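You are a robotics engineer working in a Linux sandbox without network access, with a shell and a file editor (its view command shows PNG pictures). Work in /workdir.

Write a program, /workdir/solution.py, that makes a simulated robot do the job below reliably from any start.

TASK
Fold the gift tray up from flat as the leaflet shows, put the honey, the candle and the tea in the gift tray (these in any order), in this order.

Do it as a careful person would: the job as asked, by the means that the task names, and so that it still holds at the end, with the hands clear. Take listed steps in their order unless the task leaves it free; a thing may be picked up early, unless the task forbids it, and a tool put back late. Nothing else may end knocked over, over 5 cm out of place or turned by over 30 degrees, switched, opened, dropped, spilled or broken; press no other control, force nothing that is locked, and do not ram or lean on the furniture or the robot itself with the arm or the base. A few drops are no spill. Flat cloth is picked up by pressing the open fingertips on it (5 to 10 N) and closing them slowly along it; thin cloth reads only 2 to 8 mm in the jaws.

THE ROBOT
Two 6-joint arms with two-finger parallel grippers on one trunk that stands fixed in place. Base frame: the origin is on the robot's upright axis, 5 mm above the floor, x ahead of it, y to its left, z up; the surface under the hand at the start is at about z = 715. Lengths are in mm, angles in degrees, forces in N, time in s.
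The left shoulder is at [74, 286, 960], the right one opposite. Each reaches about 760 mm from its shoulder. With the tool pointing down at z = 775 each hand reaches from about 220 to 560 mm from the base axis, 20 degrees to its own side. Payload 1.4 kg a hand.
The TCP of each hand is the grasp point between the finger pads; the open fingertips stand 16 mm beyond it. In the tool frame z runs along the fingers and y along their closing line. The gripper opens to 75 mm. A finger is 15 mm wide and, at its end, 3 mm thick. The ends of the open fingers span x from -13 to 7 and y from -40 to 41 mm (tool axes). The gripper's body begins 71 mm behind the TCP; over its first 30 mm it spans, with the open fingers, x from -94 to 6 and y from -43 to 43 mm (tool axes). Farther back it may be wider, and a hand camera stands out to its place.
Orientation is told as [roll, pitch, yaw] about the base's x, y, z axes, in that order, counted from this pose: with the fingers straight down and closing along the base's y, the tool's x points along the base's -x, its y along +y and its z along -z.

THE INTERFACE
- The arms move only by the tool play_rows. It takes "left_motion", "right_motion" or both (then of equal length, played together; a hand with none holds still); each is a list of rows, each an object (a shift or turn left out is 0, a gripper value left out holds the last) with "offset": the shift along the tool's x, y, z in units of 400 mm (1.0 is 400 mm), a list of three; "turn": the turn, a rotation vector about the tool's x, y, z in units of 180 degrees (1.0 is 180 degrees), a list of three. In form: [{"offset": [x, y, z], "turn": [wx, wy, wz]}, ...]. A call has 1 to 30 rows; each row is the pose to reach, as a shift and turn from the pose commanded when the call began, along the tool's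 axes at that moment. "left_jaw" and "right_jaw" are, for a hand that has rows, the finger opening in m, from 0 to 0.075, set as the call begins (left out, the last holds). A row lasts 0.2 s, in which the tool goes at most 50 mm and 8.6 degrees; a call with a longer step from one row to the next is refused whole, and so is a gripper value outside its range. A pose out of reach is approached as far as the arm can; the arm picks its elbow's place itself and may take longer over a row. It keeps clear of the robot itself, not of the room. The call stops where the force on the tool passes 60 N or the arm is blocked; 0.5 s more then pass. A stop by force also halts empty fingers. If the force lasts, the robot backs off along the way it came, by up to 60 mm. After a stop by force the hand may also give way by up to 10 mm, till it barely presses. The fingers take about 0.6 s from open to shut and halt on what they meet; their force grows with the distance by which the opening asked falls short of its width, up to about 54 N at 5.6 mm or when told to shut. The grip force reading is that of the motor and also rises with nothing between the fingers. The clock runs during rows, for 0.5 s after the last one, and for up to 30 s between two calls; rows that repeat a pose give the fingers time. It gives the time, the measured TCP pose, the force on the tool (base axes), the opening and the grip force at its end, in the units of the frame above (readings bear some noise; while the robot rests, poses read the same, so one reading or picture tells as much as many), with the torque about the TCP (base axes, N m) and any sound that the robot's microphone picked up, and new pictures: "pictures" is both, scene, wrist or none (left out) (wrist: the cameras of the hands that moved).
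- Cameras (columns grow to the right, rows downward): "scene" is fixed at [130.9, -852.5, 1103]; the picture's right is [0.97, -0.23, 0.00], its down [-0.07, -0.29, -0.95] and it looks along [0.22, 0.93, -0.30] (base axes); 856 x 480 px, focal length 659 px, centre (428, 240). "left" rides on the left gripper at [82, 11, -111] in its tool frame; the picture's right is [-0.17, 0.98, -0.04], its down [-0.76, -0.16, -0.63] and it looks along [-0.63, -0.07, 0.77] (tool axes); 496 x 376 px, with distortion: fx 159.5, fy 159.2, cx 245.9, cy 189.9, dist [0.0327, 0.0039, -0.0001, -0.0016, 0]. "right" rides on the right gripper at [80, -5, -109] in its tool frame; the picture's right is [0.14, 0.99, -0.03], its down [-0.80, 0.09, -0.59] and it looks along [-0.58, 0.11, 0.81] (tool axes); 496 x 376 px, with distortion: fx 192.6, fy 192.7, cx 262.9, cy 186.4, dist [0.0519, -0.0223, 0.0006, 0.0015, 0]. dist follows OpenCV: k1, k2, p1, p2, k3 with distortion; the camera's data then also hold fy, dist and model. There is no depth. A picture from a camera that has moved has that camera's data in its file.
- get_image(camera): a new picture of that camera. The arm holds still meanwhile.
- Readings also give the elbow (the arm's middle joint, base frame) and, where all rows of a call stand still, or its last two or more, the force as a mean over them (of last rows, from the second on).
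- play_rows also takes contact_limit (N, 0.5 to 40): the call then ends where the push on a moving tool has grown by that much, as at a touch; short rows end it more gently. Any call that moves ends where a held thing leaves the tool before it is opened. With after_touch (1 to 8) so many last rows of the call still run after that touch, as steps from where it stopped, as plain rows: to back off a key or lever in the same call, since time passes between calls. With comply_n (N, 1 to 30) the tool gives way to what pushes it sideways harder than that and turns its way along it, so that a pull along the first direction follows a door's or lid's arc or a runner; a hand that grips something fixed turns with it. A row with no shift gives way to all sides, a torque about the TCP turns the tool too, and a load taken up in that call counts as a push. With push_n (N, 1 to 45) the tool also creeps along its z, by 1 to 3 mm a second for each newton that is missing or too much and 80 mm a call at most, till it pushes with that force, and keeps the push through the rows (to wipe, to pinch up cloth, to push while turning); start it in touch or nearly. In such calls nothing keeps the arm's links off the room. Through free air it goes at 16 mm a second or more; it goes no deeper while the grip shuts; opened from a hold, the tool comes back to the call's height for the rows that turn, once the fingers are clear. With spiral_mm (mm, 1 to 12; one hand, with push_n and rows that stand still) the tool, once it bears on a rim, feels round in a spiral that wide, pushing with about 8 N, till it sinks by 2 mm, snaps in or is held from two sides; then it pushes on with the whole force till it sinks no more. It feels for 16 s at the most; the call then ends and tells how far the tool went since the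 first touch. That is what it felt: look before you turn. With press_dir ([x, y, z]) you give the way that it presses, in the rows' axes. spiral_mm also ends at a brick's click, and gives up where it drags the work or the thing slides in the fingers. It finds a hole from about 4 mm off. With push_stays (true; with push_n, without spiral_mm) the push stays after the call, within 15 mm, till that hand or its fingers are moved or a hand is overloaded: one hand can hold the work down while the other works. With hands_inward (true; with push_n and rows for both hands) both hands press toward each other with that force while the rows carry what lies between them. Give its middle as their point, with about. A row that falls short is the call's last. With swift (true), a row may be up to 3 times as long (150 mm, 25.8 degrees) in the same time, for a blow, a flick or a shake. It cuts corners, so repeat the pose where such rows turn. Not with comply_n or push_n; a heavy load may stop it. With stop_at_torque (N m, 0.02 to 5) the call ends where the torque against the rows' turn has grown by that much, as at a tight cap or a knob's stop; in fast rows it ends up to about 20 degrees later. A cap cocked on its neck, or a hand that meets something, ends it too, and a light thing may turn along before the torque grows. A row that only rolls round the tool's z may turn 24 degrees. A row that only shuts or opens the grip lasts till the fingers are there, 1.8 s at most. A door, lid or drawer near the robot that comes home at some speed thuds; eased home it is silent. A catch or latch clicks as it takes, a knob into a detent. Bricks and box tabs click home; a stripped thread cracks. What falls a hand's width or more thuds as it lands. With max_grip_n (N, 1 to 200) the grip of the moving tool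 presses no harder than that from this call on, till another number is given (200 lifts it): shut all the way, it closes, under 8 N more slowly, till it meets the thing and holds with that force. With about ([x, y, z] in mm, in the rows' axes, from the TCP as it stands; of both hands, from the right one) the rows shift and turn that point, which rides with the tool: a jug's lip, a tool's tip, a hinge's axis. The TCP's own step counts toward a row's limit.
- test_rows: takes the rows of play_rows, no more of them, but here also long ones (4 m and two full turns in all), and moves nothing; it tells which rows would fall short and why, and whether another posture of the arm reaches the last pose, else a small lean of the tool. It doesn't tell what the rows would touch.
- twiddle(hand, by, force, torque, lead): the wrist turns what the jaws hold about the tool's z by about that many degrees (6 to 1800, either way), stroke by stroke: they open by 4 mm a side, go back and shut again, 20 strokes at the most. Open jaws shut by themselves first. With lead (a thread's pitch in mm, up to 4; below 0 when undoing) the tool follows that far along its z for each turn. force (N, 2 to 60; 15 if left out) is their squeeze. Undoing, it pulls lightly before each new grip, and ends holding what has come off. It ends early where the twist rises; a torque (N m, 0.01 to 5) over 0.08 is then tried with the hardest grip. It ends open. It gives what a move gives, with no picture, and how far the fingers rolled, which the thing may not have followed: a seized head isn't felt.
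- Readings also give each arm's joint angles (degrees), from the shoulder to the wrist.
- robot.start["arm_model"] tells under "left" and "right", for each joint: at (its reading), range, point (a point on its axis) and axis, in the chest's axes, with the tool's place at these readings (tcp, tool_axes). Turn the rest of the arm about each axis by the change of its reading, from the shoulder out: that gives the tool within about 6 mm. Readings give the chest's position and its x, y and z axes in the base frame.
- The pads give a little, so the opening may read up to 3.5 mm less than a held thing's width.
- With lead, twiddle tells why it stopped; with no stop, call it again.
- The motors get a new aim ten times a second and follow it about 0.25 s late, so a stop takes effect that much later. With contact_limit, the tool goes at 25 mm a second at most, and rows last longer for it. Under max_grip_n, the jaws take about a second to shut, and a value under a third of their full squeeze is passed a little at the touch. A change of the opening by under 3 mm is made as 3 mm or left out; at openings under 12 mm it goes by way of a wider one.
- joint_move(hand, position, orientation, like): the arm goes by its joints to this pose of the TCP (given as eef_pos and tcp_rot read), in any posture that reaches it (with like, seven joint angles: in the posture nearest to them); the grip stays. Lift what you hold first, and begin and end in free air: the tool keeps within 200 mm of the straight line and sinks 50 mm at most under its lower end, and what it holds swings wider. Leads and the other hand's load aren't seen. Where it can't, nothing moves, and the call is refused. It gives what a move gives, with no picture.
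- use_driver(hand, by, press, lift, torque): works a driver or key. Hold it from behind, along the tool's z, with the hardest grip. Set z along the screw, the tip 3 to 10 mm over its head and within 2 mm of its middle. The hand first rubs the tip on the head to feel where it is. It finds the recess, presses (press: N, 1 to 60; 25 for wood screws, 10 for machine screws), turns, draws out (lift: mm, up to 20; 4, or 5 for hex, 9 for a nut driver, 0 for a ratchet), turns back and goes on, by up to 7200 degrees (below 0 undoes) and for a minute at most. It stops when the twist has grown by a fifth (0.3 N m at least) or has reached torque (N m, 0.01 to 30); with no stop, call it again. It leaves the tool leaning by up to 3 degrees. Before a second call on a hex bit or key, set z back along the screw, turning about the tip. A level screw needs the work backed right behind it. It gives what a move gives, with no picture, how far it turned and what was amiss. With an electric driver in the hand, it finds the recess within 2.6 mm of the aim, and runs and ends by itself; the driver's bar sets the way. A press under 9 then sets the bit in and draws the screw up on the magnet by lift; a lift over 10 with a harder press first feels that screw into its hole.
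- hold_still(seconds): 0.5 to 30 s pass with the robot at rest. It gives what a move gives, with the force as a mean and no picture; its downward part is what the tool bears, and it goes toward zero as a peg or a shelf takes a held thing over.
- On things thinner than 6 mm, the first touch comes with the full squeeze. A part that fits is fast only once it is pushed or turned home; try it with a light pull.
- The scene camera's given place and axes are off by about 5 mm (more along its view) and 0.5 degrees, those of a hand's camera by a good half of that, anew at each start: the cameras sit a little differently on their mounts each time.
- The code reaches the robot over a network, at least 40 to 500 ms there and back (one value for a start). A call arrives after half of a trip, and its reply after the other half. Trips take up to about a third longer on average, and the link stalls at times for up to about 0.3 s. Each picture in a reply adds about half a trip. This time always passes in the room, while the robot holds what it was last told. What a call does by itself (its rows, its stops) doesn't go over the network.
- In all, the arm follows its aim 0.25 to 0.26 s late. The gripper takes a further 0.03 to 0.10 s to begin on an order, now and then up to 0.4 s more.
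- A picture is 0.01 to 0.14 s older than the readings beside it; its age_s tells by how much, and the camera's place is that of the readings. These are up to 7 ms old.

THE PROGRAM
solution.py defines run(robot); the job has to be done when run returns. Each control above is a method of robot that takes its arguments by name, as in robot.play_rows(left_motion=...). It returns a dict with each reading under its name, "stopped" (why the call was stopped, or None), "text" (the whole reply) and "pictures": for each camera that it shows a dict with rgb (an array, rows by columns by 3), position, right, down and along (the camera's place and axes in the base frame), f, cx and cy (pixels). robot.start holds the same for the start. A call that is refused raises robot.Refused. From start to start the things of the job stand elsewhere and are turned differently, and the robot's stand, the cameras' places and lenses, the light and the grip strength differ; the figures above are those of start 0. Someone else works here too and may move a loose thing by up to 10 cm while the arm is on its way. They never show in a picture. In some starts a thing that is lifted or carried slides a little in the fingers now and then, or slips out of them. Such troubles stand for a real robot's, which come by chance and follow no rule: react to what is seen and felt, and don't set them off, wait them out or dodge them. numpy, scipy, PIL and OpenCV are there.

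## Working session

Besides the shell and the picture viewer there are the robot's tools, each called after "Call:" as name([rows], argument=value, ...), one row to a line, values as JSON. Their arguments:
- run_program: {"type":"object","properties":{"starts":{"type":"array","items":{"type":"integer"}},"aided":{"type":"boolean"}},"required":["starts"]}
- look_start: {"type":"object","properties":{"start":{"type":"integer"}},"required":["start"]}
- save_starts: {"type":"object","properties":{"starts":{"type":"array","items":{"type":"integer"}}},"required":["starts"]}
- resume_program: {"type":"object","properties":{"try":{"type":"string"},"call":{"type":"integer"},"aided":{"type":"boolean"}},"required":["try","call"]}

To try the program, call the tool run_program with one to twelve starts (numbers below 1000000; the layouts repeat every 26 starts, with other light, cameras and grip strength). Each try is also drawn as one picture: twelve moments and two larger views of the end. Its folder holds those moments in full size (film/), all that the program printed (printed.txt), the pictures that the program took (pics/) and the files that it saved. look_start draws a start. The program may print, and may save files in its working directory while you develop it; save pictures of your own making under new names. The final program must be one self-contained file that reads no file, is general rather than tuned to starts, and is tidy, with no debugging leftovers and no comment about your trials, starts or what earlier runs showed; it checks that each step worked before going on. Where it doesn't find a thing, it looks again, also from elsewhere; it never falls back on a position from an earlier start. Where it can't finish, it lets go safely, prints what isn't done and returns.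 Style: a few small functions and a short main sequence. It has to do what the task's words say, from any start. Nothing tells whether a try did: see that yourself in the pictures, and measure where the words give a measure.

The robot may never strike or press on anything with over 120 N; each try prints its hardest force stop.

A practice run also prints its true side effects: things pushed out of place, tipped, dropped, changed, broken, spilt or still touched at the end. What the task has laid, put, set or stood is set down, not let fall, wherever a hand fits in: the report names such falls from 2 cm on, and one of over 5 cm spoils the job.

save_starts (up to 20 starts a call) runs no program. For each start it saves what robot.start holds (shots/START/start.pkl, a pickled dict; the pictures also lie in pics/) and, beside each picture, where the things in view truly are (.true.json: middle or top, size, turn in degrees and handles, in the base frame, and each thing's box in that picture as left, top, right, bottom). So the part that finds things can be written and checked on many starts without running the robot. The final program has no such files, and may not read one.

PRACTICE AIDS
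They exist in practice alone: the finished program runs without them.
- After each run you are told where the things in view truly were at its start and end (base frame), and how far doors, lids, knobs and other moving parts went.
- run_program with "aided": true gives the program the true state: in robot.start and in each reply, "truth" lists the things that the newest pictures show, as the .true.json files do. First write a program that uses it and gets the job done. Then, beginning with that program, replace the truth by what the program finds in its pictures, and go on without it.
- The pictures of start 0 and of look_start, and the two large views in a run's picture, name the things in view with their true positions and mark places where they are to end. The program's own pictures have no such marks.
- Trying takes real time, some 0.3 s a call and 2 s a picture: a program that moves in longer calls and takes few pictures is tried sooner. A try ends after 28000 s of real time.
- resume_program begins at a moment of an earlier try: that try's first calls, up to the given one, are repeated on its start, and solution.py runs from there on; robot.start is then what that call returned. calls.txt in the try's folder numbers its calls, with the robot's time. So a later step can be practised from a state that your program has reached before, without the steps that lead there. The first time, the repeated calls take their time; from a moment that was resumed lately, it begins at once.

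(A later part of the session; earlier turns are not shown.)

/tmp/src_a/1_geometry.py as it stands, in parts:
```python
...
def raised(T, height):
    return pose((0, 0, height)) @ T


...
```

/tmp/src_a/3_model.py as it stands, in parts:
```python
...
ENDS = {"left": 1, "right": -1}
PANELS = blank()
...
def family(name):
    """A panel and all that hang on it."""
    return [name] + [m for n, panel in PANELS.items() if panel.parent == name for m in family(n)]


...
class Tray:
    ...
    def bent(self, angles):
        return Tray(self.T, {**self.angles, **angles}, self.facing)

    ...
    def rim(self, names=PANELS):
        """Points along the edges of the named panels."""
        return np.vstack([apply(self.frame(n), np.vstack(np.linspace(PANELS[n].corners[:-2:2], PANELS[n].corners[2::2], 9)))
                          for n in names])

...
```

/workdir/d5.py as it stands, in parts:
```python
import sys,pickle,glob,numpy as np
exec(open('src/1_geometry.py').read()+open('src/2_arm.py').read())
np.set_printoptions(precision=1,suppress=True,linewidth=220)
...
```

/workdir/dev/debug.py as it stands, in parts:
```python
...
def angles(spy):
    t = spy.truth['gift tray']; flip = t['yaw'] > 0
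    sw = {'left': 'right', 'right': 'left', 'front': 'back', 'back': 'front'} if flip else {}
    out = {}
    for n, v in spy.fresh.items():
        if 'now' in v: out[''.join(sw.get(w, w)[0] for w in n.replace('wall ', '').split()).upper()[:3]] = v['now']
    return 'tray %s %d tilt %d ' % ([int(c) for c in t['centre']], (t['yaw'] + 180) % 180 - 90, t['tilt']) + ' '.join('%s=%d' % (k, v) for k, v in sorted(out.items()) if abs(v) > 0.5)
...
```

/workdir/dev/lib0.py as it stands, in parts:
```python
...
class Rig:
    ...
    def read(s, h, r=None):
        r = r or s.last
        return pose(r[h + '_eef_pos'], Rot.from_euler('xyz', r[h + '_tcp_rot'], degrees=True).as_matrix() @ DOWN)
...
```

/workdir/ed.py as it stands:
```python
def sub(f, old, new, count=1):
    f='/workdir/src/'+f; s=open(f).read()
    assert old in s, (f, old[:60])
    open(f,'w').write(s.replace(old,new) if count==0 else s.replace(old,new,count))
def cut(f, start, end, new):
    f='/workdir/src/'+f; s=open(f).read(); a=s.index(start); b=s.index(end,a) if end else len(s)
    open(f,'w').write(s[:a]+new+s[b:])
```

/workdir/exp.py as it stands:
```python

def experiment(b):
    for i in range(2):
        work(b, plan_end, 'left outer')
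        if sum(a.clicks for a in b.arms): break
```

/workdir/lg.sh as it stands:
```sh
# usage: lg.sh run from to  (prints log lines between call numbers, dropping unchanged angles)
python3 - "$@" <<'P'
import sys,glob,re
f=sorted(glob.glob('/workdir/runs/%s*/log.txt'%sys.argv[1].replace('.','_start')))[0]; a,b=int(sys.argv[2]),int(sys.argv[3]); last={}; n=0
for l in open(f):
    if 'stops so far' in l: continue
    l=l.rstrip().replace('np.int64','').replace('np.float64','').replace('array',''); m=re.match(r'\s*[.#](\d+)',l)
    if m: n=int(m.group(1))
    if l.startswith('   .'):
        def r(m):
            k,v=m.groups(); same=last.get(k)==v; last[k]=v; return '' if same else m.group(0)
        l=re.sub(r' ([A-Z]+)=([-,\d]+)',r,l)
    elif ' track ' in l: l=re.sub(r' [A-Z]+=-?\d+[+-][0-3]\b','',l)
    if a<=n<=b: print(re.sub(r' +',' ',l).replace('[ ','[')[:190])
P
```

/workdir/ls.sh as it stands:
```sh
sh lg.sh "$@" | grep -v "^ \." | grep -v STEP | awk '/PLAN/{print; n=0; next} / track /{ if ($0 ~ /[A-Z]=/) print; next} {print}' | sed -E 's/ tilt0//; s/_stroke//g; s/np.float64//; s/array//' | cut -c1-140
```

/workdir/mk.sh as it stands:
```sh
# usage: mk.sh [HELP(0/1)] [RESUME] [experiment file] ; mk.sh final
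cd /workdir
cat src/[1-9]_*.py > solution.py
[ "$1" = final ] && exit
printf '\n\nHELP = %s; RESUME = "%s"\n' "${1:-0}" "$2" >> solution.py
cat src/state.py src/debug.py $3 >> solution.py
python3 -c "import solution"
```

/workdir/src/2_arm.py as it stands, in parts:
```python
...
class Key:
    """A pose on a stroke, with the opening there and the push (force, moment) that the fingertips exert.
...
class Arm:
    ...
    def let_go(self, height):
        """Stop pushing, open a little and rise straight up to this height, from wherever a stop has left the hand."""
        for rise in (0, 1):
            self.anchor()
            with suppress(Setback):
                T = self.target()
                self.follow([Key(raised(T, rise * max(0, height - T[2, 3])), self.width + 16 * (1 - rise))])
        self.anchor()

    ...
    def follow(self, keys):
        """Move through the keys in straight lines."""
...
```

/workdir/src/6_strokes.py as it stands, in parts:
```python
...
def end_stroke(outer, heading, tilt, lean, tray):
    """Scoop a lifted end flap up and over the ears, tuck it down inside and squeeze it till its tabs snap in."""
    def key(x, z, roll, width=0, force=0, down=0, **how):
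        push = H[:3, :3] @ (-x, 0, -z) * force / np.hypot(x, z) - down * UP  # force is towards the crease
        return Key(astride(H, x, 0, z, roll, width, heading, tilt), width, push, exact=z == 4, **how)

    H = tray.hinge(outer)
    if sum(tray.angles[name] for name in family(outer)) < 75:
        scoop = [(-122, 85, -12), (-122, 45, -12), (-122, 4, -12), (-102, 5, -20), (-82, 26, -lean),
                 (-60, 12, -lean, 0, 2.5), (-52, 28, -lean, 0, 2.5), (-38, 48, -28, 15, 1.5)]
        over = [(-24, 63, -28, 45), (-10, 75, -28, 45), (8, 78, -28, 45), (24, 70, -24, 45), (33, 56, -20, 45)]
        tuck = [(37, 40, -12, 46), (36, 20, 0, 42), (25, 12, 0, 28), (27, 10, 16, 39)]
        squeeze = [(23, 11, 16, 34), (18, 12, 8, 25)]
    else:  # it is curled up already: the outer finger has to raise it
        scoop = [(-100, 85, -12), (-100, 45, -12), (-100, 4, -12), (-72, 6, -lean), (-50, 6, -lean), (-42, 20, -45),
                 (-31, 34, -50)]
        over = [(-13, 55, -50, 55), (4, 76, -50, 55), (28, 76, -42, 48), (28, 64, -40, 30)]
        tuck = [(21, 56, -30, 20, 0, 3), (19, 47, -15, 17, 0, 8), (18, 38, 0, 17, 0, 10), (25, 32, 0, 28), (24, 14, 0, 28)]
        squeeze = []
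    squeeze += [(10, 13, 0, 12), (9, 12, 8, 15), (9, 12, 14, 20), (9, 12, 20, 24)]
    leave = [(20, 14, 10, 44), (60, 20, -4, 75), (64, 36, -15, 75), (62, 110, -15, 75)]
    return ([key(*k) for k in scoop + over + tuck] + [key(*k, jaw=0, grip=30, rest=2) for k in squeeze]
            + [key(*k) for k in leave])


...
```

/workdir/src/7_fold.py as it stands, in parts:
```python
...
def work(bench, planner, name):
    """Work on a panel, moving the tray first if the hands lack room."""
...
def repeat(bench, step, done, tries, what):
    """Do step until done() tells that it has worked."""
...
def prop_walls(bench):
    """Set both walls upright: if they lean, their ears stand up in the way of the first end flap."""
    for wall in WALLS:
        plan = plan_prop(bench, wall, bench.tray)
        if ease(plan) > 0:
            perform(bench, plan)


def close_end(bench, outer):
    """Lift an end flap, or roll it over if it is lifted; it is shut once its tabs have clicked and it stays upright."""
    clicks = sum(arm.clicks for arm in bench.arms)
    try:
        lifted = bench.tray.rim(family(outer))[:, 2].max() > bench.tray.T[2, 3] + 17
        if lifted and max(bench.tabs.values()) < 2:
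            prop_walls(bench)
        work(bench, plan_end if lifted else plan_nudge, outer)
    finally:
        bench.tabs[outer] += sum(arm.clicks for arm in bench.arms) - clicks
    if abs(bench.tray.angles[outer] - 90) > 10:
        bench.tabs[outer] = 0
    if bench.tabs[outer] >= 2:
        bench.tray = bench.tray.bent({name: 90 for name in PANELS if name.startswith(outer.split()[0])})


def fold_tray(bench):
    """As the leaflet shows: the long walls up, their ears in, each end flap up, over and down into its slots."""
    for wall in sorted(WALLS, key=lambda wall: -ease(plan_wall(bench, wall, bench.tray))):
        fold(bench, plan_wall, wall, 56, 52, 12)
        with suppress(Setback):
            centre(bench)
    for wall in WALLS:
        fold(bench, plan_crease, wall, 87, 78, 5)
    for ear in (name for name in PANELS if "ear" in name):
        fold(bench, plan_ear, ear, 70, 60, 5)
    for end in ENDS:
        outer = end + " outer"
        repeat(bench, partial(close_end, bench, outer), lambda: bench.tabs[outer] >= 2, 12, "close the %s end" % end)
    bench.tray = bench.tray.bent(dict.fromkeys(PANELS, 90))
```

Call:
resume_program(try="070_start2", call=440, aided=true)

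```text
start 2: the program ran to its end; ended at 1026 s after 67 calls; force stops 1, the hardest at 60 N; side effects: gift left inner is still touched; picture: runs/073_start2/film.png
truly, at the start (base frame, mm): gift tray middle [343.0, -14.0, 728.0], turned -92.0 degrees; honey middle [445.0, 285.0, 755.0], turned 118.0 degrees; gift tray inside top [347.0, -14.0, 729.0], turned -92.0 degrees; candle middle [506.0, -313.0, 760.0], turned -24.0 degrees; tea middle [322.0, -303.0, 766.0], turned -93.0 degrees; gift tray front wall middle [250.0, -11.0, 728.0], turned to 0.0 degrees (shut 90.0, open 0.0); gift tray left front ear middle [255.0, 118.0, 728.0], turned to 0.0 degrees (shut 90.0, open 0.0); gift tray left outer wall middle [347.0, 116.0, 728.0], turned to 0.0 degrees (shut 90.0, open 0.0); gift tray left wall top middle [347.0, 146.0, 728.0], turned to 0.0 degrees (shut 90.0, open 0.0); gift tray left inner wall middle [348.0, 175.0, 728.0], turned to 0.0 degrees (shut 90.0, open 0.0); gift tray right inner wall middle [338.0, -203.0, 728.0], turned to 0.0 degrees (shut 90.0, open 0.0); gift tray right wall top middle [339.0, -174.0, 728.0], turned to 0.0 degrees (shut 90.0, open 0.0); gift tray back wall middle [436.0, -17.0, 728.0], turned to 0.0 degrees (shut 90.0, open 0.0); gift tray left back ear middle [438.0, 113.0, 728.0], turned to 0.0 degrees (shut 90.0, open 0.0); gift tray right outer wall middle [339.0, -144.0, 728.0], turned to 0.0 degrees (shut 90.0, open 0.0); gift tray right front ear middle [248.0, -141.0, 728.0], turned to 0.0 degrees (shut 90.0, open 0.0)
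truly, at the end (base frame, mm): gift tray middle [375.0, -7.0, 728.0], turned -92.0 degrees; honey middle [445.0, 285.0, 755.0], turned 118.0 degrees; gift tray inside top [379.0, -7.0, 729.0], turned -92.0 degrees; candle middle [506.0, -313.0, 760.0], turned -24.0 degrees; tea middle [322.0, -303.0, 766.0], turned -93.0 degrees; gift tray left inner wall middle [379.0, 81.0, 762.0], turned to 100.4 degrees (shut 90.0, open 0.0); gift tray left outer wall middle [380.0, 97.0, 754.0], turned to 88.0 degrees (shut 90.0, open 0.0); gift tray left wall top middle [380.0, 95.0, 783.0], turned to 53.6 degrees (shut 90.0, open 0.0); gift tray left front ear middle [342.0, 95.0, 753.0], turned to 89.5 degrees (shut 90.0, open 0.0); gift tray right front ear middle [334.0, -108.0, 753.0], turned to 85.1 degrees (shut 90.0, open 0.0); gift tray right back ear middle [412.0, -116.0, 756.0], turned to 74.7 degrees (shut 90.0, open 0.0); gift tray right outer wall middle [370.0, -137.0, 728.0], turned to 0.7 degrees (shut 90.0, open 0.0); gift tray front wall middle [309.0, -4.0, 754.0], turned to 89.9 degrees (shut 90.0, open 0.0); gift tray right wall top middle [368.0, -167.0, 729.0], turned to 0.0 degrees (shut 90.0, open 0.0); gift tray back wall middle [445.0, -10.0, 754.0], turned to 83.6 degrees (shut 90.0, open 0.0); gift tray right inner wall middle [367.0, -196.0, 729.0], turned to -0.0 degrees (shut 90.0, open 0.0)
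truly, parts that move: gift tray front wall turns from 90 (shut) to 0 (open) degrees: 0 at the start, 0 to 91 on the way, 89.9 at the end; gift tray left front ear turns from 90 (shut) to 0 (open) degrees: 0 at the start, 0 to 91.1 on the way, 89.5 at the end; gift tray left outer wall turns from 90 (shut) to 0 (open) degrees: 0 at the start, 0 to 90.5 on the way, 88 at the end; gift tray left wall top turns from 90 (shut) to 0 (open) degrees: 0 at the start, 0 to 66.6 on the way, 53.6 at the end; gift tray left inner wall turns from 90 (shut) to 0 (open) degrees: 0 at the start, 0 to 122 on the way, 100.4 at the end; gift tray right inner wall turns from 90 (shut) to 0 (open) degrees: 0 at the start, 0 to 0 on the way, -0 at the end; gift tray right wall top turns from 90 (shut) to 0 (open) degrees: 0 at the start, 0 to 0 on the way, 0 at the end; gift tray back wall turns from 90 (shut) to 0 (open) degrees: 0 at the start, 0 to 89.6 on the way, 83.6 at the end
END calls 507 time 1026.2 cpu 6
```

```bash
cd /workdir && python3 e7.py 073 440 520 6
```

```text
440 left  90, 0, 28]
 453 in25,76 out-11,43 e-3,0 F-3,0 74/36/65 89/82/88/86
 454 in26,65 out3,46 e-2,1 F-3,5 90/36/65 89/82/90/90
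 455 in17,53 out-1,43 e-5,-3 F-1,1 86/43/70 89/82/89/88
 456 in17,42 out2,38 e-1,-5 F-2,7 90/60/94 89/83/89/89
 457 in17,22 out1,22 e0,-16 F-1,5 89/63/106 89/83/89/89
 458 in28,25 out-1,25 e3,-7 F-1,-1 87/53/94 89/83/89/89
 459 in27,14 out-1,13 e3,0 F0,3 88/53/101 89/83/89/89
 460 in9,13 out0,13 e0,0 F3,1 90/58/120 89/83/89/90
 461 in10,13 out0,14 e3,0 F-7,2 90/61/118 89/83/90/90
 462 in10,13 out-3,16 e4,0 F-8,2 90/63/115 89/83/90/90
 463 in10,15 out-5,20 e5,2 F-9,3 90/66/113 89/84/90/90
 464 in22,15 out-22,22 e2,1 F3,0 88/57/102 90/84/89/89
 465 in48,18 out-27,16 e-12,0 F2,0 56/36/68 89/84/87/83
 466 in54,32 out-19,15 e-10,-3 F1,0 60/36/68 89/83/87/84
 467 in60,107 out-13,88 e-2,-3 F0,-2 51/36/68 89/83/87/81
 468 in20,128 out20,128 e0,-1 F-4,-1 51/36/68 89/83/87/81
469 left  90, 0, 28]
 496 in26,75 out-10,43 e-2,-1 F-1,-2 80/36/68 89/80/89/87
 497 in22,65 out-1,46 e-6,1 F-6,3 90/35/68 89/80/91/91
 498 in16,55 out-2,45 e-5,-1 F-1,0 90/36/68 89/80/89/91
 499 in14,46 out-1,43 e-5,0 F-2,9 90/51/91 89/80/90/92
 500 in14,42 out-1,42 e-3,4 F-2,13 90/54/97 89/81/90/92
 501 in24,24 out-3,24 e-1,-8 F1,-5 88/50/100 89/82/89/89
 502 in22,17 out-5,17 e-1,3 F-1,4 88/53/100 89/82/89/89
 503 in5,17 out-4,18 e-3,5 F1,2 90/56/122 89/82/90/90
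 504 in6,17 out-4,18 e-1,4 F-8,3 90/59/119 89/83/90/90
 505 in6,17 out-7,20 e0,4 F-9,3 90/63/116 89/83/90/90
 506 in6,20 out-9,24 e1,6 F-9,4 90/66/113 89/83/90/90
    stopped in row 2 (right hand): the force on the to
 507 in22,12 out-20,25 e0,0 F0,1 88/53/100 89/83/89/89
```

```bash
cd /workdir && sh lg.sh 073 468 490 | cut -c1-170; sh lg.sh 073 503 510 | cut -c1-200; sh ls.sh 073 440 446
```

```text
 .468 l [-2 83 129] err [-2 0 -1] F [-4 4 -1] w 0.0 g 42.3 (375,-9,-2)
#469 track (375,-9,-2) d[3.1 0.6 0.4] 1.2 tilt0 BW=83+9 LFE=87-4 LT=36+39 LI=68-39 RBE=74+8
#469 t962 STEP left outer
#469 t962 PLAN 0.8 r hold_stroke [] + 1.0 l end_stroke ['left outer', 90, 0, 28]
 .470 l [-95 343 197] err [-3 -1 -1] F [3 0 1] w 0.0 g 42.5 (375,-9,-2)
 .471 r [-22 -56 4] err [6 0 1] F [-1 1 -2] w 0.0 g 40.1 (375,-9,-2)
 .472 r [-23 -57 99] err [5 -1 5] F [0 1 -2] w 0.0 g 40.6 (375,-9,-2)
 .473 r [-1 -57 95] err [-1 -2 -2] F [3 1 0] w 0.0 g 39.4 (375,-9,-2)
#474 track (375,-9,-2) d[-0.3 -0.1 1. ] 1.3 tilt0 LFE=87-5 LT=36+42 LI=68-37
 .475 r [0 -56 95] err [0 -1 -1] F [4 2 0] w 0.0 g 39.6 (375,-9,-2)
 .476 r [-2 -57 12] err [-2 -2 -2] F [1 -1 2] w 0.0 g 39.4 (375,-9,-2)
 .477 r [0 -57 13] err [0 -2 -1] F [-3 -1 1] w 0.0 g 39.5 (375,-9,-2)
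 .478 r [-1 -55 13] err [-1 0 -1] F [-2 -1 1] w 0.0 g 40.0 (375,-9,-2)
 .479 r [-1 -56 4] err [-1 -1 -1] F [0 1 1] w 0.0 g 39.4 (375,-9,-2)
 .480 r [-2 -58 4] err [-2 -3 -1] F [0 0 35] w 0.0 g 40.2 (375,-9,-2)
 .481 r [-2 -57 4] err [-2 -2 -1] F [-2 -5 34] w 0.0 g 40.1 (375,-9,-2)
 .482 l [0 202 85] err [0 -1 -1] F [-4 1 0] w 0.0 g 42.5 (375,-9,-2)
#483 track (375,-9,-2) d[5.5 -2.1 0.5] 1.8 tilt0 FW=89-4 BW=83+9 LFE=87-5 LT=36+42 LI=68-37
 .484 l [-1 203 86] err [-1 0 -1] F [-4 1 0] w 0.0 g 42.4 (375,-9,-2)
 .485 l [-2 202 46] err [-2 -1 -1] F [0 1 1] w 0.0 g 42.3 (375,-9,-2)
 .486 l [-3 203 3] err [-3 -1 -2] F [1 0 2] w 0.0 g 42.2 (375,-9,-2)
 .487 l [-3 204 5] err [-3 1 0] F [0 0 -2] w 0.0 g 42.5 (375,-9,-2)
 .488 l [2 204 5] err [2 0 0] F [1 -1 -2] w 0.0 g 41.8 (375,-9,-2)
 .489 l [2 204 6] err [2 0 0] F [-2 -1 0] w 0.0 g 42.3 (375,-9,-2)
 .490 l [0 177 7] err [0 1 -1] F [0 0 1] w 0.0 g 42.0 (375,-9,-2)
 .503 l [1 103 19] err [1 3 5] F [4 -1 0] w 9.2 g 16.5 (375,-9,-2) LFE=90 LBE=90 LO=90 LT=56 LI=122
 .504 l [-2 102 19] err [-2 1 4] F [-6 7 3] w 10.6 g 34.0 (375,-9,-2) BW=83 LT=59 LI=119
 .505 l [-2 104 20] err [-2 0 4] F [-3 7 2] w 13.1 g 31.8 (375,-9,-2) LT=63 LI=116
 .506 l [-2 105 23] err [-2 -1 6] F [-3 9 3] w 15.9 g 31.3 (376,-9,-2) LT=66 LI=113
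#507 TEXT stopped in row 2 (right hand): the force on the tool passed its limit at 60 N (the readings are from after the stop); the commanded pose is now the measured one
 .507 l [-1 103 20] err [0 0 0] F [-2 0 1] w 43.9 g 0.2 (375,-7,-2) LFE=89 LBE=89 LO=88 LT=53 LI=100
Traceback (most recent call last):
 File "solution.py", line 1639, in run
 experiment(Bench(spy)) if 'experiment' in globals() else main(spy)
 ~~~~~~~~~~^^^^^^^^^^^^
 File "solution.py", line 1647, in experiment
 work(b, plan_end, 'left outer')
 ~~~~^^^^^^^^^^^^^^^^^^^^^^^^^^^
 File "solution.py", line 1587, in g
 r = f(*a, **k); return r
 File "solution.py", line 1314, in work
 perform(bench, plan, name)
 ~~~~~~~^^^^^^^^^^^^^^^^^^^
 File "solution.py", line 1587, in g
 r = f(*a, **k); return r
 File "solution.py", line 1268, in perform
 make(bench, arm, stroke)
 ~~~~^^^^^^^^^^^^^^^^^^^^
 File "solution.py", line 1251, in make
 arm.follow(keys)
 ~~~~~~~~~~^^^^^^
 File "solution.py", line 294, in follow
 self.play(track, key)
 ~~~~~~~~~^^^^^^^^^^^^
 File "solution.py", line 1587, in g
 r = f(*a, **k); return r
 File "solution.py", line 269, in play
 return self.halted(track, key)
 ~~~~~~~~~~~^^^^^^^^^^^^
 File "solution.py", line 278, in halted
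 raise Setback(self.reply["stopped"] or "the %s arm fell short of a pose" % self.name)
<run_path>.Setback: stopped in row 2 (right hand): the force on the tool passed its limit at 60 N (the readings are from after the stop); the commanded pose is now the measured one

END calls 507 time 1026.2 cpu 6
#440 t915 PLAN 0.8 r hold [] + 1.0 l end ['left outer', 90, 0, 28]
#442 track (374,-10,-2) d[5.5 3.1 1.4] 3.2 BW=89+6 LT=36+9 LI=65-7 RBE=74+8
```

```bash
cd /workdir && cat > /tmp/p.py <<'E'
exec(open('ed.py').read())
sub('6_strokes.py','(60, 20, -4, 75), (64, 36, -15, 75), (62, 110, -15, 75)]','(41, 14, 0, 75), (41, 90, 0, 75)]')
sub('2_arm.py','''                self.follow([Key(raised(T, rise * max(0, height - T[2, 3])), self.width + 16 * (1 - rise))])''','''                self.follow([Key(raised(T, rise * max(0, height - T[2, 3])), width)])''')
sub('2_arm.py','''        for rise in (0, 1):
''','''        width = max(self.width + 16, 64) * (self.width > 1)
        for rise in (0, 1):
''')
sub('2_arm.py','open a little and rise','open if holding anything and rise')
cut('7_fold.py','def close_end','def fold_tray','''def open_ends(bench):
    return [outer for outer, tabs in bench.tabs.items() if tabs < 2]


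def close_end(bench, rolled):
    """Lift an end flap, or roll it over if it is lifted; it is shut once its tabs have clicked and it stays upright.

    The ends take turns, since a shut end holds the walls up for the other; rolled lists the turns so far.
    """
    outer, clicks = min(open_ends(bench), key=rolled.count), sum(arm.clicks for arm in bench.arms)
    if bench.tray.rim(family(outer))[:, 2].max() < bench.tray.T[2, 3] + 17:
        return work(bench, plan_nudge, outer)
    if len(open_ends(bench)) == 2:
        prop_walls(bench)
    rolled.append(outer)
    try:
        work(bench, plan_end, outer)
    finally:
        bench.tabs[outer] += sum(arm.clicks for arm in bench.arms) - clicks
    if abs(bench.tray.angles[outer] - 90) > 10:
        bench.tabs[outer] = 0
    if outer not in open_ends(bench):
        bench.tray = bench.tray.bent({name: 90 for name in PANELS if name.startswith(outer.split()[0])})


''')
cut('7_fold.py','    for end in ENDS:\n        outer','    bench.tray = bench.tray.bent(dict.fromkeys(PANELS, 90))','''    repeat(bench, partial(close_end, bench, []), lambda: not open_ends(bench), 20, "close both ends")
''')
E
python3 /tmp/p.py; sed -i "s/left outer/right outer/; s/if sum(a.clicks for a in b.arms): break/if sum(a.clicks for a in b.arms) > 2: break/" exp.py; sh mk.sh 0 066_start4/s445 exp.py
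```

```text
(no output)
```

Call:
resume_program(try="066_start4", call=445, aided=true)

```text
start 4: the program ran to its end; ended at 928 s after 29 calls; force stops 0; side effects: gift is still touched; picture: runs/074_start4/film.png
truly, at the start (base frame, mm): gift tray middle [386.0, 106.0, 720.0], turned -104.0 degrees; honey middle [508.0, 396.0, 747.0], turned -128.0 degrees; gift tray inside top [390.0, 105.0, 721.0], turned -104.0 degrees; candle middle [419.0, -276.0, 755.0], turned 114.0 degrees; tea middle [304.0, -288.0, 757.0], turned -163.0 degrees; gift tray right inner wall middle [342.0, -78.0, 720.0], turned to 0.0 degrees (shut 90.0, open 0.0); gift tray left front ear middle [327.0, 253.0, 720.0], turned to 0.0 degrees (shut 90.0, open 0.0); gift tray right wall top middle [348.0, -50.0, 720.0], turned to 0.0 degrees (shut 90.0, open 0.0); gift tray right outer wall middle [355.0, -21.0, 720.0], turned to 0.0 degrees (shut 90.0, open 0.0); gift tray left outer wall middle [416.0, 232.0, 720.0], turned to 0.0 degrees (shut 90.0, open 0.0); gift tray front wall middle [295.0, 127.0, 720.0], turned to 0.0 degrees (shut 90.0, open 0.0); gift tray left wall top middle [423.0, 261.0, 720.0], turned to 0.0 degrees (shut 90.0, open 0.0); gift tray right front ear middle [266.0, 1.0, 720.0], turned to 0.0 degrees (shut 90.0, open 0.0); gift tray left inner wall middle [430.0, 290.0, 720.0], turned to 0.0 degrees (shut 90.0, open 0.0); gift tray right back ear middle [445.0, -42.0, 720.0], turned to 0.0 degrees (shut 90.0, open 0.0); gift tray left back ear middle [505.0, 210.0, 720.0], turned to 0.0 degrees (shut 90.0, open 0.0)
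truly, at the end (base frame, mm): gift tray middle [369.0, 62.0, 720.0], turned -91.0 degrees; honey middle [508.0, 396.0, 747.0], turned -128.0 degrees; gift tray inside top [373.0, 62.0, 721.0], turned -91.0 degrees; candle middle [419.0, -276.0, 755.0], turned 114.0 degrees; tea middle [304.0, -288.0, 757.0], turned -163.0 degrees; gift tray left inner wall middle [370.0, 158.0, 747.0], turned to 89.8 degrees (shut 90.0, open 0.0); gift tray left outer wall middle [371.0, 165.0, 747.0], turned to 89.5 degrees (shut 90.0, open 0.0); gift tray left front ear middle [333.0, 163.0, 746.0], turned to 89.6 degrees (shut 90.0, open 0.0); gift tray left wall top middle [371.0, 162.0, 773.0], turned to 89.4 degrees (shut 90.0, open 0.0); gift tray left back ear middle [408.0, 161.0, 745.0], turned to 89.6 degrees (shut 90.0, open 0.0); gift tray front wall middle [302.0, 63.0, 747.0], turned to 89.3 degrees (shut 90.0, open 0.0); gift tray right wall top middle [367.0, -38.0, 773.0], turned to 91.8 degrees (shut 90.0, open 0.0); gift tray back wall middle [435.0, 61.0, 747.0], turned to 89.5 degrees (shut 90.0, open 0.0); gift tray right inner wall middle [367.0, -34.0, 747.0], turned to 87.4 degrees (shut 90.0, open 0.0); gift tray right outer wall middle [367.0, -42.0, 747.0], turned to 89.5 degrees (shut 90.0, open 0.0); gift tray right front ear middle [329.0, -37.0, 746.0], turned to 89.6 degrees (shut 90.0, open 0.0)
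truly, parts that move: gift tray right inner wall turns from 90 (shut) to 0 (open) degrees: 0 at the start, 0 to 107.5 on the way, 87.4 at the end; gift tray left front ear turns from 90 (shut) to 0 (open) degrees: 0 at the start, -41.7 to 153.1 on the way, 89.6 at the end; gift tray right wall top turns from 90 (shut) to 0 (open) degrees: 0 at the start, 0 to 100 on the way, 91.8 at the end; gift tray right outer wall turns from 90 (shut) to 0 (open) degrees: 0 at the start, -0.1 to 90.5 on the way, 89.5 at the end; gift tray left outer wall turns from 90 (shut) to 0 (open) degrees: 0 at the start, 0 to 90.5 on the way, 89.5 at the end; gift tray front wall turns from 90 (shut) to 0 (open) degrees: 0 at the start, 0 to 150 on the way, 89.3 at the end; gift tray left wall top turns from 90 (shut) to 0 (open) degrees: 0 at the start, 0 to 99.7 on the way, 89.4 at the end; gift tray right front ear turns from 90 (shut) to 0 (open) degrees: 0 at the start, -41.7 to 154.1 on the way, 89.6 at the end
END calls 474 time 927.4 cpu 3
```

```bash
cd /workdir && python3 e7.py 074 445 560 3
```

```text
445 right  -90, 0, 42]
 456 in-36,28 out-36,28 e-5,-6 F-1,-3 40/58/48 88/89/85/85
 457 in-17,48 out-54,7 e-5,-6 F-1,-2 71/58/48 88/89/87/88
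 458 in3,73 out-34,31 e-2,-3 F-1,-3 42/58/48 88/89/85/85
 459 in25,75 out-12,42 e-4,-1 F-2,-1 74/58/48 88/89/88/88
 460 in24,64 out1,45 e-4,1 F-4,3 90/58/48 88/89/90/90
 461 in16,53 out-2,43 e-5,-3 F-3,4 86/67/48 88/89/89/89
 462 in15,36 out-1,32 e-3,-10 F0,4 88/92/69 88/89/89/89
 463 in18,30 out0,30 e-1,-8 F-2,8 88/91/70 88/89/89/89
 464 in27,25 out-2,25 e2,-7 F-1,0 87/79/69 88/89/89/89
 465 in25,16 out-3,16 e1,2 F0,3 88/83/70 88/89/89/89
 466 in9,15 out-1,15 e0,2 F1,1 90/69/107 88/89/89/89
    heard: click, click
 467 in8,13 out-3,15 e1,1 F-8,2 90/79/101 87/89/90/90
 468 in9,16 out-5,18 e3,3 F-9,3 90/88/92 87/89/90/90
 469 in9,19 out-6,24 e4,5 F-10,4 90/93/86 87/89/90/90
 470 in20,15 out-24,23 e0,1 F4,-1 89/91/87 89/89/89/89
 471 in38,12 out-37,12 e-3,-2 F3,-1 89/91/87 89/89/89/89
 472 in40,90 out-35,90 e-1,0 F1,-2 89/91/87 89/89/89/89
 473 in20,130 out20,130 e-1,1 F-1,-1 89/91/87 89/89/89/89
```

```bash
cd /workdir && sh mk.sh 0
```

```text
(no output)
```

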